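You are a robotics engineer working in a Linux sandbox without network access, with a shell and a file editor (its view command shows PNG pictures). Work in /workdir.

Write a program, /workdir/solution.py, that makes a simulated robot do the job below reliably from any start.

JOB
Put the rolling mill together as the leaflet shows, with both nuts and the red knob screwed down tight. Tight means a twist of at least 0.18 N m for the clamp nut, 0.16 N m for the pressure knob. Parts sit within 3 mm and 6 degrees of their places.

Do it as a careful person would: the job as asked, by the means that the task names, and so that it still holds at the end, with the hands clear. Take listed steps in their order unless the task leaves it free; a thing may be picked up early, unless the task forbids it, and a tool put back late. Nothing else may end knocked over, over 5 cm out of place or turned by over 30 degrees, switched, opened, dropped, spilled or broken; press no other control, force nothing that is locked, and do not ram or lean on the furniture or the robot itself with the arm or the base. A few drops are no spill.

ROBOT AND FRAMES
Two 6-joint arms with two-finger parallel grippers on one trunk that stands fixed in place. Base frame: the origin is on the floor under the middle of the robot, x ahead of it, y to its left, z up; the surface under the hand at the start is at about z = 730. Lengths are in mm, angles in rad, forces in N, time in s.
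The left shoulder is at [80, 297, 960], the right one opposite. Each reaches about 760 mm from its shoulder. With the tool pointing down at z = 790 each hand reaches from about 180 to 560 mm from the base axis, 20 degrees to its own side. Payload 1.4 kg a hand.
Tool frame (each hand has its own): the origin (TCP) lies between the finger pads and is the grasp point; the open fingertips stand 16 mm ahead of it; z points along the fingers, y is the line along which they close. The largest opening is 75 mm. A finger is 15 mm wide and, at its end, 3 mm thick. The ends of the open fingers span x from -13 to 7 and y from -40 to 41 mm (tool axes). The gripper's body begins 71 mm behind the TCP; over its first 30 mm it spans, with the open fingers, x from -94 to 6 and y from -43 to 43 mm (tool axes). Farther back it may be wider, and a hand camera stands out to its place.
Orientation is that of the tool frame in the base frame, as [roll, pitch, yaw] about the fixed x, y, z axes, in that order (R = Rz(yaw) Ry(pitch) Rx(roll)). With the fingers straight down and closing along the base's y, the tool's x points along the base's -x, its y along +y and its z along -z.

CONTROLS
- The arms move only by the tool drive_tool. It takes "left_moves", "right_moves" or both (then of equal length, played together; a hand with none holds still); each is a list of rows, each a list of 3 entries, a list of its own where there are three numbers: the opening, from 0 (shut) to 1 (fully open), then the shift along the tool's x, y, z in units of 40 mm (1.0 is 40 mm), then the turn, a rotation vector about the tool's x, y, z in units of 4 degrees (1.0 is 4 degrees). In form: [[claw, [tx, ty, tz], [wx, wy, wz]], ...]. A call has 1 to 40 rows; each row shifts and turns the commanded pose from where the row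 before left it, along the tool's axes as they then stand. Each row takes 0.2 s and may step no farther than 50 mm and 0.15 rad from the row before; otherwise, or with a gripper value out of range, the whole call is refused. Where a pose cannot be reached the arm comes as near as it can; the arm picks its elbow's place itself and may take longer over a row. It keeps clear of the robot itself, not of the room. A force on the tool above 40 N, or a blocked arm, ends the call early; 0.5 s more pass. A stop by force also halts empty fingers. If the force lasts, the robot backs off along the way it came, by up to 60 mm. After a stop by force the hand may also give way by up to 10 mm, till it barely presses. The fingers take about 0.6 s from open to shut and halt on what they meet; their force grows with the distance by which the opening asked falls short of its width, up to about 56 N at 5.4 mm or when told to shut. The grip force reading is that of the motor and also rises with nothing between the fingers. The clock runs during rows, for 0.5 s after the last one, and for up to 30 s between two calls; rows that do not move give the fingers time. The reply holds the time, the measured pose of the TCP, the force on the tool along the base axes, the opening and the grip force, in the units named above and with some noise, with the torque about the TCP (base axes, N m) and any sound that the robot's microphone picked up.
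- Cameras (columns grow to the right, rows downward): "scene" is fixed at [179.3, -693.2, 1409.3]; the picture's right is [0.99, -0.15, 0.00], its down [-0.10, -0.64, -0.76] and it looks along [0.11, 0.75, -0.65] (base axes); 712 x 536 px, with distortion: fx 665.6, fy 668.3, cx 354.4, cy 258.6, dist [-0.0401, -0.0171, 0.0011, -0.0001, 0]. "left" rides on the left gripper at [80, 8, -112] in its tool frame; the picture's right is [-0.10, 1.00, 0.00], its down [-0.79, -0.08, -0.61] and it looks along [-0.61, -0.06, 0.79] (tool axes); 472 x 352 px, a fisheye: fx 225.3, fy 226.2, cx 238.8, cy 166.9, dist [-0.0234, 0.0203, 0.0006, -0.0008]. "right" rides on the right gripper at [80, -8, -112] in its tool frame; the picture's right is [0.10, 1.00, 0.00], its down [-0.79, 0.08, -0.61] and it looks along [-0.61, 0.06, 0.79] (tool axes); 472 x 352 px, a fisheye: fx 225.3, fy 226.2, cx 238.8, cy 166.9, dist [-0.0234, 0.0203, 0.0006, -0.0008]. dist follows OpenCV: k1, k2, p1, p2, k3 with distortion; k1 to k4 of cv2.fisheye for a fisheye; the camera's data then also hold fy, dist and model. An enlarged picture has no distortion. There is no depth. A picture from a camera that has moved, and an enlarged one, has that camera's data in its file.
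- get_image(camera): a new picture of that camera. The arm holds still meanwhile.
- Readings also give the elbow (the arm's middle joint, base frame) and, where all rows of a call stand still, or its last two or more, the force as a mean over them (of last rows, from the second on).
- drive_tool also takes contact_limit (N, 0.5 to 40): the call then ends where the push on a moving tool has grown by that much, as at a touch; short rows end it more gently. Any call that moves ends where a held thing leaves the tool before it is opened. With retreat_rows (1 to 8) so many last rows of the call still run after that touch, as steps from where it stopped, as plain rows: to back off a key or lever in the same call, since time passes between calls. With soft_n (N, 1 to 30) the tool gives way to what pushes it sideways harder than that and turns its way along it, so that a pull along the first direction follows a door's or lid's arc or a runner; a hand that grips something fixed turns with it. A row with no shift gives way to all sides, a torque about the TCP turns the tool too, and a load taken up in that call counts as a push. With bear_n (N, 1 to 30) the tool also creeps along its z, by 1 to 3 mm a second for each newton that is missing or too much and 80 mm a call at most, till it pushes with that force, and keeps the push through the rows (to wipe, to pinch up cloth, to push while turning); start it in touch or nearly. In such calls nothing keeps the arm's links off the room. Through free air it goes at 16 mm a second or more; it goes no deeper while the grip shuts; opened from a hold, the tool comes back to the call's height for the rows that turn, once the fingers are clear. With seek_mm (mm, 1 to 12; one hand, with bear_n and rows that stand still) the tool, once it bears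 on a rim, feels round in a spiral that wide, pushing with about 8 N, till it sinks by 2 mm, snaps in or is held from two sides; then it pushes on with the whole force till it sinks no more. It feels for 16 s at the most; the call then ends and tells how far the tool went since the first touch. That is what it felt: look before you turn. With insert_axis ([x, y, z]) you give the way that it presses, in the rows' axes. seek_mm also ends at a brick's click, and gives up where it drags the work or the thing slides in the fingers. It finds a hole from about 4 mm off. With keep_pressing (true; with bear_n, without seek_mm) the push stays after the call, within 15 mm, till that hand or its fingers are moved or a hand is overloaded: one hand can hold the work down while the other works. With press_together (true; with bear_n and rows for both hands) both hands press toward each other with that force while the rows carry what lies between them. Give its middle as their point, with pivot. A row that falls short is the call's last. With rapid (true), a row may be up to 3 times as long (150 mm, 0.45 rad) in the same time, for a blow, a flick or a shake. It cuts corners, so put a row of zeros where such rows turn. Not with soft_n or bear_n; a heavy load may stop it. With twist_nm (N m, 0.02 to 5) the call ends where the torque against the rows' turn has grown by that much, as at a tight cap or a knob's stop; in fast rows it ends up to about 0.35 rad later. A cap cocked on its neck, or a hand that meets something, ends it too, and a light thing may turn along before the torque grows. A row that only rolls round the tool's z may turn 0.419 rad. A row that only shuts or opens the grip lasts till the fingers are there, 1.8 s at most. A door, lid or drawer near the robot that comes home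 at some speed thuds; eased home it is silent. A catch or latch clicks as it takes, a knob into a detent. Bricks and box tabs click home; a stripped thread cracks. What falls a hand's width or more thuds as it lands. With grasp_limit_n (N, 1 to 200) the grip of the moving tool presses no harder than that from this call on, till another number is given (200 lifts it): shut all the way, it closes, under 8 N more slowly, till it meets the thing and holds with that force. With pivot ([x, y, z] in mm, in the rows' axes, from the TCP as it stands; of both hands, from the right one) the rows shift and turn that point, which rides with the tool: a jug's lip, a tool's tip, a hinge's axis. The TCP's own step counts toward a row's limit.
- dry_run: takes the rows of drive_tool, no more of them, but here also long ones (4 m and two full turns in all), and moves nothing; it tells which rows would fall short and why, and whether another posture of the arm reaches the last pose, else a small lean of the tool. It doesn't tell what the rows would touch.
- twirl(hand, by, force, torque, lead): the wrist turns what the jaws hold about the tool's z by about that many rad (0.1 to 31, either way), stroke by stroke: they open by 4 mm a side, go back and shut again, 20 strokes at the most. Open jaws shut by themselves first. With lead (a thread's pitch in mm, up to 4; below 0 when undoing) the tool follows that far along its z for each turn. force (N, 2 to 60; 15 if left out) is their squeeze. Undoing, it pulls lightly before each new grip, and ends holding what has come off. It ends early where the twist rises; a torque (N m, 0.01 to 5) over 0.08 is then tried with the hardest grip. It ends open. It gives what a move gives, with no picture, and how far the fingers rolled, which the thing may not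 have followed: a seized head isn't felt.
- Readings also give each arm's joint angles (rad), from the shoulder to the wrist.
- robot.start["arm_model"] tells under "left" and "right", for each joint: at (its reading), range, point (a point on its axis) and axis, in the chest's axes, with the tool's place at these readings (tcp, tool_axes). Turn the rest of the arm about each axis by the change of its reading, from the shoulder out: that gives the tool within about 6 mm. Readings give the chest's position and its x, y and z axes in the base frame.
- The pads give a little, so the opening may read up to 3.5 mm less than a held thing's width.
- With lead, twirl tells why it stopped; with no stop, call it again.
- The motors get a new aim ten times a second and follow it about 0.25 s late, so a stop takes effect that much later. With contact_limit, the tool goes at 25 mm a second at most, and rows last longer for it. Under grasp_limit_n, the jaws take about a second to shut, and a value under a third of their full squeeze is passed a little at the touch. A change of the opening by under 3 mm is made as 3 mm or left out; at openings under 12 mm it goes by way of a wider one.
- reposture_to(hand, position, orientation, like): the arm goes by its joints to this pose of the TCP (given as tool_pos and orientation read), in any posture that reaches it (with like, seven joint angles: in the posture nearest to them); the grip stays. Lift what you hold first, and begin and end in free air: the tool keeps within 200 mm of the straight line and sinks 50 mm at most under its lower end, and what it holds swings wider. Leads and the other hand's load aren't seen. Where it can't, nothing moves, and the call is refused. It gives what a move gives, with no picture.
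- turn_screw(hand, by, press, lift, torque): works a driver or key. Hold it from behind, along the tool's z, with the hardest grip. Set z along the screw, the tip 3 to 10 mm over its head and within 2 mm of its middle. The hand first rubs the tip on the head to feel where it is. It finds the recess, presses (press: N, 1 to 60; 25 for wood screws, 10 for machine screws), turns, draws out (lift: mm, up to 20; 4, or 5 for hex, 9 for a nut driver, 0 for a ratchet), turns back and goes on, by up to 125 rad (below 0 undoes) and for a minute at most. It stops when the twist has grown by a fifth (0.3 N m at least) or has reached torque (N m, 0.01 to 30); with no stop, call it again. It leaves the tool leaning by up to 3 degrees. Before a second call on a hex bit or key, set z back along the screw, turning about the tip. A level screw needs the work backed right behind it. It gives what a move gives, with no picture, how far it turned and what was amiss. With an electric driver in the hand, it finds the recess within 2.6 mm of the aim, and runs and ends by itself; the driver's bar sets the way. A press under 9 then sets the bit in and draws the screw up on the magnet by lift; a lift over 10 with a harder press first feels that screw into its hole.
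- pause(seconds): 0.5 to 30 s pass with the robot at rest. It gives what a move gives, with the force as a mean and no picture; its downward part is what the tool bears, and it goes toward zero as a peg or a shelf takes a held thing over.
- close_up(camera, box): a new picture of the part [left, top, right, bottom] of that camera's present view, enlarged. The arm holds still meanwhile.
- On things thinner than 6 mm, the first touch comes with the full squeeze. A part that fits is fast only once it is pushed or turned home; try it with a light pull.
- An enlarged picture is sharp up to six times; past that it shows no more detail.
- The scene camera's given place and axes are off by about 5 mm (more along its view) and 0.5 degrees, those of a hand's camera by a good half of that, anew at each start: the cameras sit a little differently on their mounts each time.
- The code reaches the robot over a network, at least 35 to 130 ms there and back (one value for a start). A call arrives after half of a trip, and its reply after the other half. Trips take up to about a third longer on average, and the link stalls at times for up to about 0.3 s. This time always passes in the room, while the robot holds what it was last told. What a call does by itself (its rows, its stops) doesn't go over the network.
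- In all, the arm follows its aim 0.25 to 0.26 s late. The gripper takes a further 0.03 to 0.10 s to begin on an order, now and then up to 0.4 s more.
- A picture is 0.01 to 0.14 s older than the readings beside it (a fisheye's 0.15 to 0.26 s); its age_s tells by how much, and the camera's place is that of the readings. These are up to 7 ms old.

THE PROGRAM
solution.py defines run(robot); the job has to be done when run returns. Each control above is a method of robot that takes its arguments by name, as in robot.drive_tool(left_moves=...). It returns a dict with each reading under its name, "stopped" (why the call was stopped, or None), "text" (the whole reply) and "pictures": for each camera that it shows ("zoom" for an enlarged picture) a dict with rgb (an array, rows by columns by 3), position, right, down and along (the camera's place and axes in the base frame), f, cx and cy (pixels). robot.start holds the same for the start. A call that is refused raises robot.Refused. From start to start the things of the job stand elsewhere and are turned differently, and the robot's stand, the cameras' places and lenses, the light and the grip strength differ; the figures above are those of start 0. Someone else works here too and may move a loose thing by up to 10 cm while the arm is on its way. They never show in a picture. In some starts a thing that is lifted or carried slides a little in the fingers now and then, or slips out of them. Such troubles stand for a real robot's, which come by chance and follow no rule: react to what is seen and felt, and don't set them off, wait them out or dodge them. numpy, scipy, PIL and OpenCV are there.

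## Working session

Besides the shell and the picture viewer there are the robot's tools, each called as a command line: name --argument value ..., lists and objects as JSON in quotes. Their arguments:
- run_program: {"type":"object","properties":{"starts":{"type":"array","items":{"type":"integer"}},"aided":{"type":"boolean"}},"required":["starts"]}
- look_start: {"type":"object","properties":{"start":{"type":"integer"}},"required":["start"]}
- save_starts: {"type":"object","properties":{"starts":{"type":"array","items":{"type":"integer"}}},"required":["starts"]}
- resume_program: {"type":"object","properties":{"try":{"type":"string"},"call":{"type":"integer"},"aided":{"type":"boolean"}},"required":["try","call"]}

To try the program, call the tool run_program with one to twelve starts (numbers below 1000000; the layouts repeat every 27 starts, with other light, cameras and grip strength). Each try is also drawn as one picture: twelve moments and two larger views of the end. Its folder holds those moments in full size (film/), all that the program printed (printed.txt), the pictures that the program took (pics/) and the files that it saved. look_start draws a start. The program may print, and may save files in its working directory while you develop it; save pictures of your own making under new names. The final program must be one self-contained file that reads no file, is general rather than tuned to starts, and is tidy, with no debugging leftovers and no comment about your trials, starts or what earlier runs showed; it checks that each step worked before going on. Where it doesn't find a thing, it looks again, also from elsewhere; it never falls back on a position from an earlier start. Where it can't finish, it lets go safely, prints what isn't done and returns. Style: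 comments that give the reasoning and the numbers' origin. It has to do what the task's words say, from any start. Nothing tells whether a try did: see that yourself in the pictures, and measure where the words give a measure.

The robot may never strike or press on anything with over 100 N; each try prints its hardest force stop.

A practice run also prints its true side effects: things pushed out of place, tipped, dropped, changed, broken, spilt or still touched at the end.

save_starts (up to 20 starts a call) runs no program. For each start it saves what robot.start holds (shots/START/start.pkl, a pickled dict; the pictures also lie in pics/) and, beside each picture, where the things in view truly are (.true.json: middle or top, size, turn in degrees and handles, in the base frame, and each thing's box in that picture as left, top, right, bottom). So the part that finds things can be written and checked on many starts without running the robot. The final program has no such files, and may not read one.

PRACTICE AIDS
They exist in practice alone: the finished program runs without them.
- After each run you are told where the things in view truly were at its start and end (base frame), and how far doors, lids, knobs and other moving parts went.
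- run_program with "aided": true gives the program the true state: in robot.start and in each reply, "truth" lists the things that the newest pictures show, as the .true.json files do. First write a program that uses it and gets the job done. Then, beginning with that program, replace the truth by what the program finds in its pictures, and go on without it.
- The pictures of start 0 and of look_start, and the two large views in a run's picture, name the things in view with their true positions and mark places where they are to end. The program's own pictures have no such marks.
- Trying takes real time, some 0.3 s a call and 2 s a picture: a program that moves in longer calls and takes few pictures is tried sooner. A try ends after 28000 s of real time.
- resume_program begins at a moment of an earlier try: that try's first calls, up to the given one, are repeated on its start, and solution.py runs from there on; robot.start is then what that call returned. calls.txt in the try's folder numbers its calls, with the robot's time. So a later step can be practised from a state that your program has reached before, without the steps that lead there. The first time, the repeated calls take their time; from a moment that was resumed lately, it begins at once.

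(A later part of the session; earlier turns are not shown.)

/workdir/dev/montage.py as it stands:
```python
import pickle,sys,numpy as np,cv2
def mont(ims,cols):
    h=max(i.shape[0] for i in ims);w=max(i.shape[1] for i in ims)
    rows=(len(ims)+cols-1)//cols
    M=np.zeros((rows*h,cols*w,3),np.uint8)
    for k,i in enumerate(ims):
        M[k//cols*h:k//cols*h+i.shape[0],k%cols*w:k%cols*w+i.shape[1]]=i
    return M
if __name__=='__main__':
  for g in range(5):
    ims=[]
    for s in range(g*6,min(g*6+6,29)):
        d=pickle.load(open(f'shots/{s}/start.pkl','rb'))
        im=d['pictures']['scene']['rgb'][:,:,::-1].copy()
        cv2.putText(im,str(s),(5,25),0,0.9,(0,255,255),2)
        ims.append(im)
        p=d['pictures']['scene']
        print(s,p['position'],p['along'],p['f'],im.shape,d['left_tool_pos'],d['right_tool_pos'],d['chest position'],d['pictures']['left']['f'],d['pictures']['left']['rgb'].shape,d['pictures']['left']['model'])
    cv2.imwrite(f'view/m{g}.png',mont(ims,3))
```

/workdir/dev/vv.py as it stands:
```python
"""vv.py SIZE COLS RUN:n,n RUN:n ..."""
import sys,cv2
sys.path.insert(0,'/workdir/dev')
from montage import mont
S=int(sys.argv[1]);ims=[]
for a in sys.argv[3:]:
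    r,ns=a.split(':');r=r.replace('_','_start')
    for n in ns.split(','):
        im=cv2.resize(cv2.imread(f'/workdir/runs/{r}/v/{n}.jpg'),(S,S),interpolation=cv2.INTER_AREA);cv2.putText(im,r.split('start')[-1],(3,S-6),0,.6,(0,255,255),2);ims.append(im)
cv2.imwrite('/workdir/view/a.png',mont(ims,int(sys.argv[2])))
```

```bash
cd /workdir && cat src/f_find.py
```

```text
# ----------------------------------------------------------------------------------------------
# Finding parts: edges that nothing known accounts for mark the places worth trying, every way of
# lying is tried there, and the poses that account for the most edge length win.
# ----------------------------------------------------------------------------------------------

FRAME = frame_shape()
# From above the bridge plate hides nearly all of the frame, but the studs hold it to within half a mm.
BRIDGED_FRAME = Shape(FRAME.pieces + [piece + BRIDGE_HEIGHT * Z for piece in BRIDGE.shape.pieces],
                      FRAME.lines + [(loop + BRIDGE_HEIGHT * Z, up) for loop, up in BRIDGE.shape.lines], step=2.5)
HERE = np.eye(4)
FIXTURES = Shape(MAT.pieces + FRAME.pieces, MAT.lines + FRAME.lines, step=4)
# The share of a wrongly placed outline that finds some edge all the same.
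CHANCE = 0.35
# A guess gains 1 for each mm of edge that it explains, and this for each square mm of its colour.
AREA_WORTH = 0.1
# It is plain if some view shows it whole and its edges fit far better than by chance.
Guess = collections.namedtuple('Guess', 'kind T match gain plain')


def ground_level(point):
    return 0.0 if (point[:2] > MAT.low[:2]).all() and (point[:2] < MAT.high[:2]).all() else TABLE_Z


def grounded(shape, T):
    """A pose that was seen to float or sink by a few mm, put on the mat or the table."""
    lowest = apply(T, shape.hull)[:, 2].min()
    return shifted(T, ((0 if lowest > TABLE_Z / 2 else TABLE_Z) - lowest) * Z) if lowest < 4 else T


def register(view):
    """Corrects a view's pose, good to about 3 mm as it comes, by the mat and the frame where it shows them."""
    if edge_match(FIXTURES, HERE, view)[1] > 300:
        T = slide_into_place(FIXTURES, HERE, view, 7, rolls=(-1, 0, 1))[0]
        T = fit(FIXTURES, T, [view], stiffness(3, 0.5), (3, 1.5), expected=HERE, limit=800)[0]
        if edge_match(FIXTURES, T, view)[0] > 0.4:
            view.move(inv(T))


def silhouette(view, pieces, T=HERE, grow=0):
    mask = np.zeros(view.size[::-1], np.uint8)
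    for piece in pieces:
        points = apply(T, piece)
        points = points[(points - view.T[:3, 3]) @ view.T[:3, 2] > 5]
        if len(points):
            cv2.fillConvexPoly(mask, cv2.convexHull((8 * view.project(points)).round().astype(np.int32)), 1, shift=3)
    return grown(mask, grow)


def grown(mask, pixels):
    disc = cv2.getStructuringElement(cv2.MORPH_ELLIPSE, (2 * round(abs(pixels)) + 1,) * 2)
    return (cv2.dilate if pixels > 0 else cv2.erode)(mask.astype(np.uint8), disc) > 0


def weigh_pixels(view, known):
    """Maps, one for each colour of part, from 1 (such a part is here) to -1 (none is), 0 where it cannot be told.

    Bare ground is a wide smooth stretch with the tint of the table or the mat.  Tints are logs of
    red over green and green over blue; the limits come from pictures of the parts and the ground."""
    x, y, _ = np.moveaxis(view.on_level(np.stack(np.meshgrid(*map(np.arange, view.size)), -1), TABLE_Z), -1, 0)
    scale = view.scale(view.on_level(view.size / 2, 0))
    usable = (x > TABLE.low[0] + 8) & (x < 400) & (y > TABLE.low[1] + 8) & (y < TABLE.high[1] - 40)
    for shape, T in view.blockers + known:
        usable &= ~silhouette(view, shape.pieces, T, 2 + scale)
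    red, green, blue = np.moveaxis(np.log(cv2.GaussianBlur(view.rgb.astype(np.float32), (0, 0), 1.2) + 8), -1, 0)
    on_mat, frame = silhouette(view, MAT.pieces[:1]), silhouette(view, FRAME.pieces, grow=2 * scale)
    tones = np.array([red - green, green - blue, green])
    as_table = tones - on_mat * np.float32([0.16, 0.05, -0.6])[:, None, None]
    plain = usable & ~frame & (abs(as_table[0] - 0.1) < 0.15) & (abs(as_table[1] - 0.17) < 0.15)
    usual = np.median(as_table[:, plain], 1) if plain.sum() > 2000 else np.array([0.1, 0.17, 5.1])
    warm, yellow, bright = tones - usual[:, None, None]
    tinted = dict(red=warm > 0.5, yellow=(yellow > 0.28) & (warm <= 0.5), green=(warm < -0.17) & (yellow > warm + 0.08))
    cloth = grown((yellow < -0.3) & (warm < -0.1), 1.5 * scale)
    unlike = as_table - usual[:, None, None]
    odd = (np.hypot(unlike[0], 0.7 * unlike[1]) > 0.11) & (on_mat | (red < math.log(250)))
    odd |= (unlike[1] < -0.05) & (unlike[2] < -0.35)         # shadows are dark as well, but no bluer than the ground
    smooth = (np.sqrt(cv2.blur(sum(g * g for g in view.slopes).mean(2), (3, 3))) < 0.016) & ~odd
    _, labels, stats, _ = cv2.connectedComponentsWithStats(smooth.astype(np.uint8), connectivity=4)
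    ground = grown(smooth & (stats[labels, cv2.CC_STAT_AREA] > (42 * scale) ** 2), 2) & ~odd
    ground |= cloth | frame & tinted['green']
    # Shadows, steel that mirrors the ground, and whatever is seen at the nests or the mat's rim are doubtful.
    rim = grown(on_mat, 3 * scale) & ~grown(on_mat, -3 * scale)
    nests = silhouette(view, MAT.pieces[1:] + [MAT.lines[0][0]], grow=2 * scale)
    tinted['yellow'] &= ~nests | (yellow > 0.45)
    grey = np.where(nests | rim | frame, 0.1, np.where(odd & (unlike[0] < 0), 1, 0.4))
    # Brass shines white in places, and most of the knob is steel.
    shares = dict(grey=1, dark=np.where(bright < -0.68, 1.4, 0.6), red=1, yellow=0.3, green=0)
    view.evidence = dict(usable=usable, head=tinted['red'] & usable)
    for colour, share in shares.items():
        chance = grey * share
        for other, mask in tinted.items():
            chance = np.where(mask, 1 if other == colour else -0.3 if other == 'yellow' else -1, chance)
        view.evidence[colour] = np.where(ground, -1, chance) * usable
    view.evidence = {name: image.astype(np.float32) for name, image in view.evidence.items()}


def look_up(view, image, points):
    pixel = view.project(points).astype(np.float32)
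    return cv2.remap(image, pixel, None, cv2.INTER_NEAREST)


def likely_places(views, colour):
    """Places on the table, at least 15 mm apart, where the views show something of a colour."""
    grid = np.stack(np.meshgrid(np.arange(-200, 400, 4.0), np.arange(-540, 560, 4.0), [10], indexing='ij'), -1)[:, :, 0]
    total = count = 0
    for view in views:
        shown = view.evidence['head' if colour == 'red' else colour]
        blurred = cv2.GaussianBlur(np.maximum(shown, 0), (0, 0), 5 * view.scale(view.on_level(view.size / 2, 0)))
        total, count = total + look_up(view, blurred, grid), count + look_up(view, view.evidence['usable'], grid)
    density, places = total / np.maximum(count, 1), []
    while density.max() > (0.24 if colour == 'grey' else 0.35):
        places.append(grid[np.unravel_index(density.argmax(), density.shape)])
        density[norm(grid - places[-1], axis=2) < 15] = 0
    return places


def best_lies(kind, place, view, reach, lies=None, count=3):
    """Tries every way of lying within reach (mm) of a place: the best poses, each with its gain."""
    eye, scale = view.T[:3, 3], view.scale(place)
    cell = max(2, round(1.6 * scale))
    n = math.ceil(reach * scale / cell)
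    pad = n + math.ceil(2 * kind.shape.radius * scale / cell) + 2
    corner = np.round(view.project(place) / cell).astype(int) - pad
    areas = view.evidence[kind.colour][::cell, ::cell]
    whole = np.concatenate([direction_maps(view, cell)[:, :len(areas), :areas.shape[1]] - CHANCE - 0.1, areas[None]])
    maps = np.zeros((len(whole), 2 * pad + 1, 2 * pad + 1), np.float32)
    (u0, v0), (u1, v1) = np.maximum(corner, 0), np.minimum(corner + 2 * pad + 1, areas.shape[::-1])
    maps[:, v0 - corner[1]:v1 - corner[1], u0 - corner[0]:u1 - corner[0]] = whole[:, v0:v1, u0:u1]
    windows = np.lib.stride_tricks.sliding_window_view(maps, (2 * n + 1, 2 * n + 1), (1, 2))
    results = []
    for lie in kind.lies if lies is None else lies:
        T = shifted(lie, [*(place - lie[:3, :3] @ kind.shape.middle)[:2], ground_level(place)])
        points, length, area = kind.shape.sketch(unit(eye - T[:3, 3]) @ T[:3, :3])
        pixel, ahead, inner = np.split(view.project(apply(T, points)), 3)
        way = ahead - pixel
        k = np.round(np.arctan2(way[:, 0], -way[:, 1]) * DIRECTIONS / np.pi).astype(int) % DIRECTIONS
        u, v = np.clip(np.round(np.array([pixel, inner]) / cell).astype(int) - corner - n, 0, 2 * (pad - n)).T
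        gain = length * windows[k, v[:, 0], u[:, 0]].mean(0) + area * AREA_WORTH * windows[-1, v[:, 1], u[:, 1]].mean(0)
        i, j = np.unravel_index(gain.argmax(), gain.shape)
        results.append((gain[i, j], T, (np.array([j, i]) - n) * cell))
    best = []
    for gain, T, step in sorted(results, key=lambda r: -r[0])[:count]:
        centre = apply(T, kind.shape.middle)
        best.append((gain, shifted(T, view.on_level(view.project(centre) + step, centre[2]) - centre)))
    return best


def coverage(view, shape, T):
    """Share of a shape that a view shows."""
    return view.shows(apply(T, shape.skin[::len(shape.skin) // 30])).mean()


def as_seen(shape, T, view):
    """A pose as it shows in a view whose own pose may be a few mm off."""
    return fit(shape, (slide_into_place(shape, T, view, 4) or [T])[0], [view], stiffness(2, 1), (1.5, 1), limit=120)[0]


def right_way_round(kind, T, views, trust=0.0):
    """The guard has the same outline end for end.  Which end is open is told by the mm of edge that are
    found, less those that are missed; the pose given has a start of trust mm."""
    if kind is not GUARD:
        return T
    poses = [T, T @ pose(rot_y(180))]
    seen = np.array([[edge_match(kind.shape, as_seen(kind.shape, U, view), view, 0.4, once=True) for view in views]
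                     for U in poses])
    return poses[np.argmax(((2 * seen[..., 0] - 1) * seen[..., 1]).sum(1) + [trust, 0])]


def judge(kind, T, views):
    """How well a pose explains the views."""
    rows = []
    for view in views:
        own = as_seen(kind.shape, T, view)
        match, length = edge_match(kind.shape, own, view, 0.6)
        area = view.evidence[kind.colour][silhouette(view, kind.shape.pieces, own)].sum() / view.scale(T[:3, 3]) ** 2
        gain = (match - CHANCE) * length + area * AREA_WORTH
        rows.append((match, length + 1e-6, gain, coverage(view, kind.shape, own)))
    match, length, gain, shown = np.array(rows).T
    match = np.average(match, weights=length)
    plain = shown.max() > 0.85 and match > telling_match(kind) + 0.12
    return Guess(kind, T, match, gain.sum() / np.maximum(shown, 0.5).sum(), plain)


def search(views, kinds, known, wanted=lambda place: True, believed=()):
    """Poses of loose parts of these kinds (each listed as often as it may occur) among known things."""
    for view in views:
        weigh_pixels(view, known)
    places = {colour: list(filter(wanted, likely_places(views, colour))) for colour in {kind.colour for kind in kinds}}
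    guesses = [judge(part.kind, merge(part.kind, part.T, views), views) for part in believed]
    for kind in dict.fromkeys(kinds):
        reach, tried, rough, taken = 10 + 0.4 * kind.shape.radius, [], [], []
        for place in places[kind.colour]:
            if all(norm(place - other) > 0.8 * reach for other in tried):
                tried.append(place)
                ring = lathe([(kind.shape.radius, 10)], at=place, sides=12)
                ranked = sorted(views, key=lambda v: norm(v.project(place) - v.size / 2) / 2000 - v.shows(ring).mean())
                for view in ranked[:2]:
                    if view.shows(place[None])[0]:
                        rough += [(*found, view) for found in best_lies(kind, place, view, reach)]
        for gain, T, source in sorted(rough, key=lambda r: -r[0]):
            if len(taken) == min(8, 2 * len(views)) + 6 * kinds.count(kind) or gain < -20:
                break
            if all(max(np.divide(kind.gap(T, other), (6, 25))) > 1 for other in taken):
                taken.append(T)
                shares = np.array([coverage(view, kind.shape, T) for view in views])
                good = [views[k] for k in np.argsort(-shares)[:3] if shares[k] >= 0.6 * shares.max()]
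                T = fit(kind.shape, T, [source], stiffness([8, 8, 3], 12), (3, 2, 1.2), limit=120)[0]
                both = fit(kind.shape, T, good, stiffness(8, 15), (4, 3, 2), limit=120)[0]
                guesses.append(max((judge(kind, U, good) for U in (T, both)), key=lambda guess: guess.gain))
    # Steel may mirror the ground so well that its edges alone have to tell.
    return winners([guess for guess in guesses if guess.match > 0.4 and guess.gain > 25 or guess.plain], kinds)


def telling_match(kind):
    """The smaller a part, the better its outline fits by chance: up to 0.6 for a nut, where a true one gets 0.75."""
    return 0.42 + 3.2 / kind.shape.radius


def winners(guesses, kinds):
    """The best guesses that neither overlap nor outnumber the parts that there are."""
    found, ranked = [], sorted(guesses, key=lambda guess: -guess.gain)
    # What is seen plainly comes first, so that it does not lose its name to something that is half out of sight.
    plain = [guess for k, guess in enumerate(ranked)
             if guess.plain and all(overlap(guess, other) < 0.45 for other in ranked[:k])]
    for guess in plain + ranked:
        spare = kinds.count(guess.kind) > sum(other.kind is guess.kind for other in found)
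        if spare and all(overlap(guess, other) < 0.45 for other in found):
            found.append(guess)
    return found


def merge(kind, T, views):
    """Fits each view by itself and averages them, allowing 1.2 mm and 0.4 degrees for the view's own pose."""
    for reaches in ((3, 2, 1), (1.5, 0.7)):
        total, pull = 0, 0
        for view in views:
            own = (slide_into_place(kind.shape, T, view, 5) or [T])[0]
            own, information = fit(kind.shape, own, [view], stiffness(6, 10), reaches, limit=250)
            information = np.linalg.inv(np.linalg.inv(information) + np.linalg.inv(stiffness(1.2, 0.4)))
            total, pull = total + information, pull + information @ offset(own, T)
        T = nudged(T, np.linalg.solve(total, pull))
    return T


def refine(guess, views):
    """A part may lean on the mat's rim or on a nest: tries leaning poses near a guess, and keeps the best."""
    kind, centre = guess.kind, apply(guess.T, guess.kind.shape.middle)
    leans = [rot_z(way) @ rot_x(lean) @ rot_z(turn - way) @ guess.T[:3, :3]
             for lean in (12, 25) for way in range(0, 360, 45) for turn in (-8, 0, 8)]
    tries = [T for view in views for _, T in best_lies(kind, centre, view, 9, [kind.resting(R) for R in leans], 2)]
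    best = max((judge(kind, merge(kind, T, views), views) for T in [guess.T] + tries), key=lambda guess: guess.gain)
    return best._replace(T=right_way_round(kind, best.T, views))


def overlap(a, b):
    """How much of the smaller of two parts the other covers from above.  Unlike colours are not mixed up."""
    if {a.kind.colour, b.kind.colour} == {'yellow', 'green'}:
        return 0.0
    outlines = [cv2.convexHull(apply(p.T, p.kind.shape.hull)[:, :2].astype(np.float32)) for p in (a, b)]
    return cv2.intersectConvexConvex(*outlines)[0] / min(map(cv2.contourArea, outlines))


def follow_up(view, shape, T, prior, reach, tries=()):
    """Fits a shape that is within reach (mm) of where it is expected: its pose, match and edge length in sight."""
    starts = [T, *tries] + [U for start in (T, *tries) for U in slide_into_place(shape, start, view, reach, count=2)]
    fits = [fit(shape, U, [view], prior, (2.5, 1.5, 0.8), expected=T, limit=150)[0] for U in starts]
    fits = [U for k, U in enumerate(fits) if all(max(gap(U, other)) > 0.3 for other in fits[:k])]
    match, length = np.array([edge_match(shape, U, view, 0.4, once=True) for U in fits]).T
    gain = (match - CHANCE) * length / (length.max() + 1) - [0.004 * offset(U, T) @ prior @ offset(U, T) for U in fits]
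    best = fits[gain.argmax()]
    best = fit(shape, best, [view], prior, (0.8, 0.5), expected=T, limit=600)[0]
    return best, *edge_match(shape, best, view, 0.4)


def find_leaflet(views):
    """The card stands behind the mat: bare table just outside its foot and sides, none just inside."""
    up = np.array([0.5, 0, 0.866])
    inside = np.array([6 * up + y * Y for y in np.linspace(-200, 200, 30)]
                      + [h * up + s * 205 * Y for h in range(10, 80, 10) for s in BOTH])
    outside = np.where(abs(inside[:, 1:2]) > 202, inside * [0, 1.07, 0] - 5 * X, inside * Y - 7 * X)
    feet = np.array([(x, y, TABLE_Z) for x in range(170, 350, 4) for y in range(-120, 120, 4)])
    for view in views:
        weigh_pixels(view, [])
    best = (-np.inf, None)
    for yaw in range(-24, 25, 2):
        score = 0
        for view in views:
            bare = np.where(view.evidence['green'] == -1, 1, -view.evidence['usable']).astype(np.float32)
            for sign, points in ((-1, inside), (1, outside)):
                score = score + sign * look_up(view, bare, feet[:, None] + points @ rot_z(yaw).T).sum(1)
        best = max(best, (score.max(), pose(rot_z(yaw), feet[score.argmax()])), key=lambda b: b[0])
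    return fit(LEAFLET, best[1], views, stiffness([4, 4, 0.1], [0.01, 0.01, 1]), (4, 2))[0]
```

```bash
cd /workdir && cat src/c_parts.py
```

```text
# ----------------------------------------------------------------------------------------------
# The kit, measured from close-up pictures.  Each part is drawn as it sits in the finished mill:
# x toward the back, y along the rollers toward the hand wheel, z up.
# ----------------------------------------------------------------------------------------------

BOTH = (-1, 1)
BRIDGE_HEIGHT = 127                               # the middle of the 10 mm plate on the posts


def frame_shape():
    """Origin on the mat, midway between the four posts."""
    pieces = [box(-69.7, 49.3, -91.5, 59.5, 0, 12)]
    for sy in BOTH:
        pieces.append(box(-13.5, 13.5, sy * 35.1, sy * 52.9, 12, 40))
        post = np.vstack([box(13.5, 28.9, 35.1, 52.9, 12, 119.3), box(15.3, 27.1, 36.9, 51.1, 12, 122)])
        pieces += [post * [sx, sy, 1] for sx in BOTH]
        pieces.append(lathe([(2.95, 122), (2.95, 146.7), (2, 147.8)], at=(-sy * 21.25, sy * 44, 0), sides=18))
    pieces += walls(-60.3, -37.7, -11.3, 11.3, 12, 28.2, 3.9) + walls(-30.7, 30.7, -90.8, -53.3, 12, 20.2, 2.9)
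    label = np.array([[-61.9, -74.9, 12], [-47.8, -74.9, 12], [-47.8, -34.8, 12], [-61.9, -34.8, 12]])
    return Shape(pieces, [(label, Z)], step=2.5)


def block_shape(height):
    """H-shaped from above, with a U groove whose centre is 6.8 mm under the top."""
    top = height / 2
    groove = [(6.25 * math.sin(a), top - 6.8 - 6.25 * math.cos(a)) for a in np.radians(np.arange(0, 91, 18))]
    groove += [(6.25, top - 2), (8.2, top)]
    pieces = [box(-13, 13, -12.05, 12.05, -top, groove[0][1])]
    for s in BOTH:
        pieces += [prism([(s * a[0], a[1]), (s * b[0], b[1]), (s * 13, a[1]), (s * 13, b[1])], -12.05, 12.05)
                   for a, b in zip(groove, groove[1:])]
        pieces += [box(s * 13, s * 17.9, sy * 9.45, sy * 12.05, -top, top) for sy in BOTH]
    return Shape(pieces, step=1.2)


def roller_shape(long_ends):
    pieces = [lathe([(16.6, -30.3), (17, -29.9), (17, 29.9), (16.6, 30.3)], 1)]
    pieces += [lathe([(6, s * 30.3), (6, s * 57.2)], 1, sides=18) for s in BOTH]
    pieces += [lathe([(5, s * 57.2), (5, s * 77.9), (3.5, s * 79.7)], 1, sides=18) for s in long_ends]
    return Shape(pieces, step=2)


def yoke_shape():
    pieces = [box(-12.9, 12.9, -54, 54, -1.3, 13)]
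    for s in BOTH:
        pieces += [box(-17.9, 17.9, s * 54, s * 56.6, -13, 13), box(-12.9, 12.9, s * 35.6, s * 54, -13, -1.3)]
    return Shape(pieces, step=2)


def gear_shape():
    tooth = prism([(14.6, -1.55), (14.6, 1.55), (18.6, -0.78), (18.6, 0.78)], -7.05, 7.05)
    pieces = [lathe([(15.1, -7.05), (15.1, 7.05)], 1, sides=22)] + [tooth @ rot_y(k * 360 / 22).T for k in range(22)]
    return Shape(pieces, [circle(6.25, s * 7.05 * Y, s * Y) for s in BOTH], step=2.4)


def guard_shape():
    pieces = [box(-25.9, 25.9, -14, 14, 48, 50.7), box(-25.9, 25.9, -14, -11.6, -50.7, 48)]
    return Shape(pieces + [box(s * 25.9, s * 23.5, -11.6, 14, -50.7, 48) for s in BOTH], step=2.5)


def wheel_shape():
    pieces = [lathe([(34.1, -5.1), (35.4, -3), (35.4, 3), (34.1, 5.1)], 1, sides=36)]
    pieces += [lathe([(11, s * 5.1), (11, s * 9.9)], 1) for s in BOTH]
    return Shape(pieces, [circle(5.35, s * 9.9 * Y, s * Y) for s in BOTH], step=2)


def rest_shape():
    peg = np.vstack([box(-5.9, 5.9, -5.9, 5.9, -30.5, 21.9), box(-4.9, 4.9, -4.9, 4.9, -32, 21.9)])
    lips = [box(-16.9, 16.9, s * 27.9, s * 25.5, 26.3, 32.2) for s in BOTH]
    return Shape([peg, box(-16.9, 16.9, -27.9, 27.9, 21.9, 26.3)] + lips, step=2)


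def bridge_shape():
    holes = [circle(6.3, 5 * Z, Z)] + [circle(4.3, (-s * 21.25, s * 44, 5), Z) for s in BOTH]
    return Shape([box(-29, 29, -53, 53, -5, 5)], holes, step=2)


def nut_shape():
    pieces = [lathe([(11.13, -3.44), (12.09, -2.48), (12.09, 6.63), (11.13, 7.59)]),
              lathe([(7.49, -7.59), (7.49, -3.44)])]
    return Shape(pieces, [circle(3.7, s * 7.59 * Z, s * Z) for s in BOTH], step=1.2)


def knob_shape():
    return Shape([lathe([(16, 11.7), (18, 13.7), (18, 24.85), (15.35, 26.55)], sides=8),
                  lathe([(6.05, -10.4), (6.05, 11.7)], sides=18), lathe([(9, -14.55), (9, -10.4)], sides=18),
                  lathe([(3.75, -26.75), (4.95, -25.55), (4.95, -14.55)], sides=18)])


HALF_TURN = rot_z(180)


class Kind:
    """A sort of part.  downs are the ways it can lie, spans (direction, width) the ways it can be gripped;
    a flip about z, or any turn about an axis, may leave it looking the same.  It is only set down in the first
    steady ways of lying, and grips are tried grip_step degrees apart."""

    def __init__(self, name, shape, colour, grams, downs, spans, flip=True, axis=None, steady=9, grip_step=15):
        self.steady, self.grip_step = steady, grip_step
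        self.name, self.shape, self.colour, self.grams, self.spans, self.axis = name, shape, colour, grams, spans, axis
        self.flips = [np.eye(3), HALF_TURN] if flip else [np.eye(3)]
        spins = [np.eye(3)] if axis is None else [rot(axis * a) for a in np.radians(range(0, 360, 15))]
        self.twins = np.array([pose(flip @ spin) for flip in self.flips for spin in spins])
        self.rests = [self.resting(swing(down, -Z)) for down in downs]

    def resting(self, R, at=(0, 0, 0)):
        """The pose with this orientation whose lowest point is level with a place."""
        return pose(R, np.asarray(at) - Z * (self.shape.hull @ R[2]).min())

    def slants(self, T, degrees):
        """Poses on the mat that are tipped from T toward either end of each of the part's axes."""
        hinges = [np.cross(Z, axis) for axis in T[:3, :3].T if abs(axis[2]) < 0.9]
        return [self.resting(rot(unit(hinge) * math.radians(s * degrees)) @ T[:3, :3], T[:3, 3] * [1, 1, 0])
                for hinge in hinges for s in BOTH]

    def nearest(self, T, reference):
        """Of the poses that look the same as T, the one that is turned least from the reference."""
        R = nearest_rotation(reference[:3, :3])
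        options = [T[:3, :3] @ F for F in self.flips]
        if self.axis is not None:
            options = [swing(R @ self.axis, option @ self.axis) @ R for option in options]
        return pose(max(options, key=lambda option: (option * R).sum()), T[:3, 3])

    def gap(self, T, reference):
        return gap(self.nearest(T, reference), reference)

    def period(self, rest):
        """Degrees of turn about the upright after which a lying part looks the same."""
        return next(p for p in (1, 180, 360) if self.gap(pose(rot_z(p)) @ rest, rest)[1] < 0.1 or p == 360)

    def lies(self):
        """Every way of lying on a level top, in steps that move no corner by more than 5 mm."""
        found = []
        for rest in self.rests:
            period = self.period(rest)
            steps = math.ceil(math.radians(period) * self.shape.radius / 5)
            found += [pose(rot_z(period * k / steps)) @ rest for k in range(steps)]
        return found


# Weights are from the parts' volumes and materials; they only serve to allow for the arm's sag.
def block_kind(name, height, grams):
    return Kind(name, block_shape(height), 'yellow', grams, (-Z, Z, Y, X), [(Y, 24.1), (X, 35.8), (Z, height)])


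SHORT_BLOCK, TALL_BLOCK = block_kind('short bearing block', 19, 125), block_kind('tall bearing block', 34, 210)
PLAIN_ROLLER = Kind('plain roller', roller_shape(BOTH), 'grey', 560, [-Z], [(X, 34)], axis=Y)
DIMPLED_ROLLER = Kind('dimpled roller', roller_shape([-1]), 'dark', 570, [-Z], [(X, 34)], flip=False, axis=Y)
YOKE = Kind('pressure yoke', yoke_shape(), 'grey', 480, (-Z, Z, X, Y), [(X, 25.8), (Z, 26)])
GEAR = Kind('steel gear', gear_shape(), 'grey', 100, (-Z, Y), [(X, 37.2), (Y, 14.1)], axis=Y)
GUARD = Kind('gear guard', guard_shape(), 'yellow', 60, (-Z, -Y, Y, X, Z), [(X, 51.8), (Y, 28)], flip=False)
WHEEL = Kind('hand wheel', wheel_shape(), 'dark', 150, (Y, -Z), [(X, 70.8), (Y, 10.2)], axis=Y, steady=1)
# Between the mill and the robot there may be room for the hand within only 10 degrees.
REST = Kind('feed rest', rest_shape(), 'grey', 130, (-Z, Z, (1, 0, -0.22), (0, 1, -0.43)),
            [(Y, 55.8), (X, 33.8)], grip_step=7.5)
BRIDGE = Kind('bridge plate', bridge_shape(), 'green', 480, [-Z], [(X, 58)])
NUT = Kind('clamp nut', nut_shape(), 'grey', 40, (-Z, Z, X, (1, 0, 1), (1, 0, -1)), [(X, 24.2), (Z, 15.2)],
           flip=False, axis=Z, steady=3)
KNOB = Kind('pressure knob', knob_shape(), 'red', 60, ((0.883, 0.366, -0.293), Z), [(X, 36)], flip=False, axis=Z)
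NUT.head, KNOB.head = 3.0, 19.5                   # the middle of the head that is turned, along the part's z
NUT.pitch, KNOB.pitch = 1.0, 1.5                  # mm that a turn takes it down
TURNS = 6.2                                       # from where a thread catches to where it is tight


class Seat:
    """A part's place, and the way out of it as offsets (mm); the part goes in by that way backward.
    slide is how far it may be left to sink in its guides where the hand cannot follow it down;
    lean is by how many degrees it is tipped toward the gear side, about its foot's edge, until it is let go."""

    def __init__(self, kind, place, way, slide=0, lean=0, twist=None):
        self.kind, self.T, self.way, self.slide, self.twist = kind, pose(p=place), np.array(way, float), slide, twist
        self.lean = turned(np.eye(4), rot_x(lean), place + kind.shape.low * (Y + Z))
        self.part = None


def leaflet_steps():
    """The seats in the leaflet's order.  Heights add up from the frame's sills (40) and the parts' sizes;
    each way passes 7 mm clear of where the part enters its guides, and ends clear of the studs (148)."""
    def up(*heights):
        return [h * Z for h in heights]

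    return [
        *(Seat(SHORT_BLOCK, (0, s * 44, 49.5), up(89, 124), slide=24) for s in BOTH),
        Seat(PLAIN_ROLLER, (0, 0, 52), up(26, 94, 124), slide=12),
        *(Seat(TALL_BLOCK, (0, s * 44, 76), up(70, 105), slide=12) for s in BOTH),
        Seat(DIMPLED_ROLLER, (0, 0, 86), up(26, 60, 90), slide=6),
        Seat(YOKE, (0, 0, 106), up(36, 70)),
        *(Seat(GEAR, (0, -64.5, z), [(0, -29, 0), (0, -42, 40)]) for z in (52, 86)),
        # Upright, the guard's top would pass the yoke by only 1.4 mm.
        Seat(GUARD, (0, -72, 62.7), [(0, 0, 17), (0, -34, 17), (0, -45, 38)], lean=3),
        Seat(WHEEL, (0, 67.7, 52), [(0, 29, 0), (0, 42, 40)]),
        Seat(REST, (-49, 0, 42.7), [(0, 0, 24), (-20, 0, 49)], slide=12),
        Seat(BRIDGE, (0, 0, BRIDGE_HEIGHT), up(33, 58)),
        *(Seat(NUT, (-s * 21.25, s * 44, 146), up(16, 41), twist=0.18) for s in BOTH),
        Seat(KNOB, (0, 0, 156), up(10, 45), twist=0.16)]


KIT = [seat.kind for seat in leaflet_steps()]
```

```bash
cd /workdir && ls runs | tail -9; cat dev/lg.sh; cat dev/sum.sh; grep -n "STEP\|SETBACK\|route" runs/034_start129/log.txt | cut -c1-170 | sed -n 1,60p
```

```text
033_start98
034_start108
034_start110
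034_start121
034_start127
034_start128
034_start129
034_start131
034_start133
#!/bin/sh
# lg.sh RUN FROM TO [grep -v pattern]: log between call numbers
awk -v a=$2 -v b=$3 '{n=substr($1,2)+0} n>=a && n<=b' /workdir/runs/$1/log.txt | grep -v "${4:-SAG}" | sed 's/array//g; s/  */ /g; s/\[ /[/g; s/ \]/]/g' | cut -c1-${W:-170} | uniq
#!/bin/sh
# sum.sh RUNNUMBER: setbacks and step times
for d in /workdir/runs/$1_start*; do echo "== $(basename $d)"; grep -v "^the \|^no " $d/printed.txt | tail -12 | cut -c1-200
awk '/ STEP /{for(i=1;i<=NF;i++) if($i=="sim") printf "[%s %s@%s] ",$3,$1,$(i+1)} /SETBACK|FINISHED| jam |survey/{printf "\n   %s\n",substr($0,1,130)} /REPLY/ && !/reposture|torque grew/{printf "\n   %s\n",substr($0,1,230)}' $d/log.txt | grep -v '^$'; done
18:c87 STEP -1 pressure knob real 322 cpu 58 sim 206 {'drive_tool': 108, 'close_up': 24}
19:c87 STEP 0 short bearing block real 325 cpu 60 sim 206 {'drive_tool': 108, 'close_up': 24}
23:c92 route short bearing block l tilt31 x[-0.9 -0.1 -0.5] w24+22 s0 @[ 31. 294.  21.] > l tilt30 x[-0.9  0.  -0.5] w24+16 s12 @[ -4. -44.  61.]
53:c124 STEP 1 short bearing block real 429 cpu 71 sim 308 {'drive_tool': 182, 'close_up': 35}
57:c129 route short bearing block r tilt45 x[-0.  -0.7 -0.7] w24+22 s0 @[ -11. -176.   20.] > r tilt45 x[-0.7  0.  -0.7] w24+16 s18 @[-16.  44.  59.]
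65:c139 SETBACK the right arm was stopped: stopped in row 8 (right hand): the held thing left the tool; the commanded pose is now the measured one
70:c146 route short bearing block r tilt45 x[ 0.  -0.7 -0.7] w24+22 s0 @[  -4. -179.   20.] > r tilt45 x[ 0.4 -0.6 -0.7] w24+22 s0 @[-108. -134.   19.]
86:c167 route short bearing block l tilt0 x[-0.5  0.9 -0. ] w24+22 s0 @[-111. -128.   22.] > l tilt0 x[-1.  0. -0.] w24+16 s6 @[-2. 44. 64.]
120:c203 STEP 2 plain roller real 601 cpu 89 sim 484 {'drive_tool': 306, 'close_up': 52, 'reposture_to': 1}
124:c207 route plain roller l tilt17 x[-0.9  0.2 -0.3] w34+22 s0 @[147. 385.  15.] > l tilt33 x[ 0.1  1.  -0.2] w34+16 s12 @[-3.  6. 58.]
163:c246 STEP 3 tall bearing block real 701 cpu 104 sim 576 {'drive_tool': 371, 'close_up': 64, 'reposture_to': 1}
167:c250 route tall bearing block l tilt15 x[-0.8  0.5 -0.3] w24+22 s0 @[123.  38.  31.] > l tilt15 x[-1.   0.  -0.3] w24+16 s0 @[ -4. -44.  90.]
196:c282 STEP 4 tall bearing block real 803 cpu 121 sim 656 {'drive_tool': 437, 'close_up': 74, 'reposture_to': 1}
200:c286 route tall bearing block l tilt1 x[-0.1 -1.  -0. ] w24+22 s0 @[ 66. 209.  37.] > l tilt0 x[-1.  0. -0.] w24+16 s0 @[-2. 44. 96.]
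229:c318 STEP 5 dimpled roller real 893 cpu 134 sim 729 {'drive_tool': 493, 'close_up': 83, 'reposture_to': 1}
233:c322 route dimpled roller l tilt15 x[-0.9 -0.3 -0.3] w34+22 s0 @[-99. 126.  25.] > l tilt33 x[ 0.1  1.  -0.2] w34+16 s6 @[-4.  2. 93.]
276:c363 STEP 6 pressure yoke real 1025 cpu 154 sim 832 {'drive_tool': 576, 'close_up': 98, 'reposture_to': 1}
280:c368 route pressure yoke l tilt14 x[-0.   1.  -0.2] w26+22 s0 @[-113. -243.   29.] > l tilt15 x[-0.   1.  -0.3] w26+16 s0 @[ -0.   4. 121.]
306:c398 STEP 7 steel gear real 1126 cpu 168 sim 912 {'drive_tool': 650, 'close_up': 107, 'reposture_to': 1}
313:c407 route gear guard r tilt30 x[ 0.1 -0.9 -0.5] w52+22 s0 @[  43. -119.   53.] > r tilt30 x[ 0.  -0.9 -0.5] w52+22 s0 @[-120. -157.   53.]
329:c428 route steel gear r tilt31 x[-0.8 -0.4 -0.5] w14+22 s0 @[ 170. -131.   22.] > r tilt0 x[-1.  0. -0.] w14+22 s0 @[ -14. -140.   29.]
348:c452 route steel gear r tilt46 x[ 0.  -0.7 -0.7] w37+22 s0 @[ -11. -151.   20.] > r tilt45 x[-0.  -0.7 -0.7] w37+16 s0 @[ -0. -76.  55.]
445:c548 SETBACK the steel gear does not go in
446:c551 route steel gear hand > r tilt46 x[ 0.2 -0.7 -0.7] w37+16 s0 @[ -1. -76.  55.]
556:c652 SETBACK the steel gear does not go in
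557:c655 route steel gear hand > r tilt44 x[-0.2 -0.7 -0.6] w37+16 s0 @[  1. -75.  55.]
575:c674 STEP 8 steel gear real 2799 cpu 229 sim 1650 {'drive_tool': 2183, 'close_up': 171, 'reposture_to': 1}
579:c678 route steel gear r tilt13 x[ 0.1 -1.   0.2] w14+14 s0 @[-179. -210.   19.] > r tilt35 x[ 0.4 -0.7 -0.5] w14+22 s0 @[111. -88.  25.]
590:c692 route steel gear hand > r tilt3 x[-1.   0.  -0.1] w14+22 s0 @[ -22. -140.   27.]
596:c701 route steel gear r tilt46 x[ 0.  -0.7 -0.7] w37+22 s0 @[ -25. -150.   20.] > r tilt45 x[-0.  -0.7 -0.7] w37+16 s0 @[ -0. -76.  89.]
635:c741 STEP 9 gear guard real 3038 cpu 273 sim 1805 {'drive_tool': 2356, 'close_up': 189, 'reposture_to': 1}
645:c753 route gear guard r tilt46 x[ 0.  -0.7 -0.7] w52+22 s0 @[-119. -163.   45.] > r tilt45 x[ 0.  -0.7 -0.7] w52+16 s0 @[  0. -78.  57.]
778:c876 STEP 10 hand wheel real 3624 cpu 312 sim 2143 {'drive_tool': 2866, 'close_up': 227, 'reposture_to': 1}
782:c881 route hand wheel l tilt30 x[ 0.3 -0.8  0.5] w71+4 s0 @[-132.  304.   21.] > l tilt60 x[ 0.   0.5 -0.9] w71+4 s0 @[ 0. 78. 51.]
826:c926 STEP 11 feed rest real 3777 cpu 326 sim 2260 {'drive_tool': 2992, 'close_up': 240, 'reposture_to': 1}
830:c930 route feed rest l tilt8 x[-1.  -0.   0.1] w56+19 s0 @[-152.   20.   48.] > l tilt8 x[-0.   1.   0.1] w56+19 s0 @[-110.  124.   48.]
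846:c951 route feed rest r tilt38 x[-0.  -0.8 -0.6] w56+19 s0 @[-112.  111.   57.] > r tilt38 x[-0.8  0.  -0.6] w56+16 s0 @[-58.   0.  70.]
881:c988 STEP 12 bridge plate real 3969 cpu 362 sim 2415 {'drive_tool': 3132, 'close_up': 256, 'reposture_to': 1}
885:c992 route bridge plate r tilt30 x[ 0.  -0.9 -0.5] w58+17 s0 @[ -35. -251.   19.] > r tilt30 x[-0.  -0.9 -0.5] w58+16 s0 @[ -0.  -4. 134.]
919:c1029 STEP 13 clamp nut real 4082 cpu 370 sim 2493 {'drive_tool': 3225, 'close_up': 268, 'reposture_to': 1}
923:c1033 route clamp nut r tilt30 x[-0.  -0.9  0.5] w24+22 s0 @[-118. -381.   10.] > r tilt30 x[-0.2  0.8  0.5] w24+16 s0 @[ 21. -44. 158.]
1011:c1147 STEP 14 clamp nut real 4524 cpu 383 sim 2768 {'drive_tool': 3636, 'close_up': 287, 'reposture_to': 1}
1041:c1192 route clamp nut r tilt44 x[-0.6 -0.3 -0.7] w24+22 s0 @[ 208. -362.    9.] > r tilt45 x[-0.4 -0.6 -0.7] w24+16 s0 @[-23.  40. 156.]
1116:c1288 STEP 15 pressure knob real 5012 cpu 401 sim 3124 {'drive_tool': 4082, 'close_up': 311, 'reposture_to': 2}
1117:c1288 route pressure knob r tilt18 x[-0.9  0.1 -0.3] w36+22 s0 @[ 111. -228.   24.] > r tilt90 x[ 0.  0. -1.] w36+16 s0 @[ -0.  -6. 174.]
1155:c1333 SETBACK the pressure knob does not sit in its place
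1159:c1337 route pressure knob l tilt23 x[ 0.3  0.9 -0.3] w36+22 s0 @[ -4.   8. 173.] > l tilt15 x[-0.8  0.5 -0.3] w36+16 s0 @[ -1.   0. 171.]
```

```bash
cd /workdir && W=150 sh dev/lg.sh 034_start129 452 500 NOTHING; echo ...; W=150 sh dev/lg.sh 034_start129 655 674 NOTHING
```

```text
c452 fit #177 0.92 494.61 [8.9 0.2 -1.2 0.8 0. 0.]
c452 route steel gear r tilt46 x[0. -0.7 -0.7] w37+22 s0 @[-11. -151. 20.] > r tilt45 x[-0. -0.7 -0.7] w37+16 s0 @[-0. -76. 55.]
c455 fit #178 0.81 401.54 [-0.5 0.6 -1.2 -0.9 -0. 0.]
c457 fit #179 0.82 399.28 [-0. 0.2 -0.2 -0.1 0. 0.1]
c457 near [3. 2.2 0.8]
c459 fit #180 0.84 341.86 [0.7 0.3 0.3 0. 0. 0.]
c459 near [1.9 1.3 0.4]
c460 SAG right None [406.0, 690.0, 1971.0, 190.0, 694.0, 979.0] [2.4, -2.7, -5.6, 1.4, -0.2, 3.4]
c461 fit #181 0.86 331.95 [0.4 -0.9 -0.5 0.1 0. -0.]
c461 near [0.1 0.4 0.1]
c462 width 32.90 37.20
c465 fit #182 0.88 295.03 [-0.3 -0.9 -0.3 -0.2 0. -0.]
c467 fit #183 0.87 295.09 [-0. -0.1 0. 0.1 0. -0.]
c468 bearing #184 0.65 972.78 [-1.9 -0.2 -1.1 -0.1 0.1 0.3]
c470 SAG right steel gear [498.0, 670.0, 1827.0, 287.0, 659.0, 872.0] [1.2, -6.4, -4.5, -10.8, 5.8, 0.6]
c471 fit #185 0.89 295.01 [0. -0.1 0. -0.1 0. -0.]
c472 bearing #186 0.57 786.99 [0.7 -0.1 0.5 0.2 0.1 -0.]
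c472 lined up [-0.1 -0.2 1. -0.1 -0.1 -0.1] [0.4 -1.4 -2.8 -1. -0.5 0.2]
c473 SAG right steel gear [495.0, 672.0, 1824.0, 287.0, 666.0, 872.0] [-1.2, -4.7, -4.5, -10.3, 12.9, -0.8]
c474 fit #187 0.89 294.97 [-0. 0.1 -0. -0. 0. 0.]
c475 bearing #188 0.56 789.34 [0.4 -0.1 -0.1 -0.1 0.1 -0.1]
c475 lined up [0.6 0.2 1.1 0. -0.4 0.1] [-0.1 -0.8 -2.3 -1.5 1.2 -0.1]
c476 SAG right steel gear [494.0, 673.0, 1822.0, 289.0, 666.0, 870.0] [-0.5, -4.9, -2.4, -11.0, 11.4, -1.3]
c477 fit #189 0.89 293.37 [0. -0.1 0. -0. -0. 0.]
c478 bearing #190 0.57 824.71 [-1.4 7.8 -2.3 0.6 -0.4 -0.2]
c478 lined up [3.5 -7. 4.5 -0.5 0.1 0.1] [-0.2 -0.4 -1.3 -2.1 2. -0.4]
c479 SAG right steel gear [510.0, 679.0, 1837.0, 240.0, 663.0, 843.0] [1.3, -7.8, -5.7, -13.8, 12.4, -0.7]
c480 fit #191 0.87 292.82 [-0. 0.1 -0. -0. 0. 0.1]
c481 bearing #192 0.62 748.31 [-1.2 1. 0.1 -0.2 0.1 0.3]
c481 lined up [0.3 -2.7 -1.8 0. 0.1 -0.4] [0.3 -1. -1.6 -3.2 2.9 -0.5]
c482 advance 17.00 [-1.4 -13.7 -4.4 -2.1 1.3 -2.]
c484 advance 17.00 [-5.5 -13.2 -5.9 -1.8 2.3 -1.4]
c486 advance 17.00 [-6.1 -13.1 -6.9 -2. 2.6 -1.5]
c487 advance 17.00 [-3.5 -13.4 -10.8 -4. 2.8 -2.5]
c487 jam [-3.2 -28.3 -11.6 -4. 2.8 -2.5]
c489 SAG right steel gear [513.0, 680.0, 1833.0, 246.0, 662.0, 844.0] [-1.2, -9.7, -7.5, -9.6, 13.6, 1.1]
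c490 fit #193 0.89 292.95 [-0. 0. 0. 0.3 -0. 0.2]
c491 bearing #194 0.58 742.96 [0.9 -0.7 -0.1 -0. 0. -0.2]
c491 lined up [-1.8 -0.1 -2.1 0.2 0.1 0.3] [-0.1 -2. -2.4 -2.8 3.8 -0.]
c492 SAG right steel gear [514.0, 679.0, 1831.0, 249.0, 655.0, 840.0] [1.1, -11.6, -4.7, -11.1, 9.3, -0.7]
c493 fit #195 0.88 292.88 [0. -0.1 0. -0.2 0. -0.]
c494 bearing #196 0.60 750.78 [0.5 -0.3 0.1 0.1 -0. -0.1]
c494 lined up [-0.6 -0.2 -1.4 -0.1 0.1 -0.] [0.3 -3.3 -2.1 -2.9 3.3 -0.2]
c495 SAG right steel gear [512.0, 680.0, 1833.0, 244.0, 659.0, 839.0] [-0.5, -10.3, -7.9, -7.3, 11.8, -0.1]
c496 fit #197 0.88 293.39 [0. 0.1 -0. 0. 0. -0.1]
c497 bearing #198 0.60 758.18 [-0.3 0.5 0.3 0.1 0. 0.1]
c497 lined up [-0.3 -0.2 -1.2 -0. -0. -0.2] [0. -3.8 -2.8 -1.9 3.6 -0.2]
c498 advance 17.00 [0.2 -14.8 -4.5 -1.9 1.3 -1.9]
c500 advance 17.00 [-5.8 -14.4 -5.6 -2.1 2.7 -1.5]
...
c655 route steel gear hand > r tilt44 x[-0.2 -0.7 -0.6] w37+16 s0 @[1. -75. 55.]
c657 fit #249 0.87 289.89 [-0.6 0.1 -2.1 -2.5 -0. 0.7]
c658 bearing #250 0.63 1043.74 [0.2 4.2 -0.7 -0.1 0.1 0.4]
c660 SAG right steel gear [463.0, 840.0, 1498.0, 677.0, 783.0, 867.0] [-1.5, -7.6, -4.8, -2.8, 15.8, -1.2]
c661 fit #251 0.88 287.32 [0. -0.3 0.1 -0.2 0. 0.1]
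c662 bearing #252 0.60 840.16 [0.2 0.8 0.3 0.2 -0. 0.]
c662 lined up [0.6 -0.6 0.1 -0.4 -0.2 0.] [-0.8 -2.4 -2.5 -1.1 3.7 -0.3]
c663 advance 17.00 [-0.5 -1. 0.4 -0.2 0.2 -0.2]
c664 advance 29.53 [-0.5 -1.3 0.4 -0.3 0.5 -0.1]
c665 fit #253 0.88 277.67 [0. 0.1 -0. -0. -0. -0.2]
c666 bearing #254 0.64 956.52 [-1.2 2. 0.1 0.1 -0.1 0.2]
c666 end [0.6 -3.1 0.7 -0.3 0.5 -0.6]
c668 fit #255 0.87 276.14 [0. -0.1 0. 0.2 -0. -0.1]
c669 bearing #256 0.60 959.13 [0.2 -0.5 0.1 0. -0. -0.1]
c669 end [0.4 -0.3 0.9 -0.1 0.5 -0.7]
c673 bearing #257 0.68 1104.96 [2.4 -2. 0.4 -0. -0.1 -0.2]
c674 fit #258 0.88 404.36 [0.3 0.5 -0.2 -0.3 0. -0.3]
c674 measure 0.88 404.36 [0.3 0.5 -0.2 -0.3 0. -0.3] 0.04
c674 STEP 8 steel gear real 2799 cpu 229 sim 1650 {'drive_tool': 2183, 'close_up': 171, 'reposture_to': 1}
```

```bash
cd /workdir && OMP_NUM_THREADS=1 python dev/vv.py 640 2 034_129:188,190,192,198 && ls view/ | head
```

```text
a.png
b.png
c.png
det0.png
det14.png
det16.png
det17.png
det18.png
det21.png
det3.png
```

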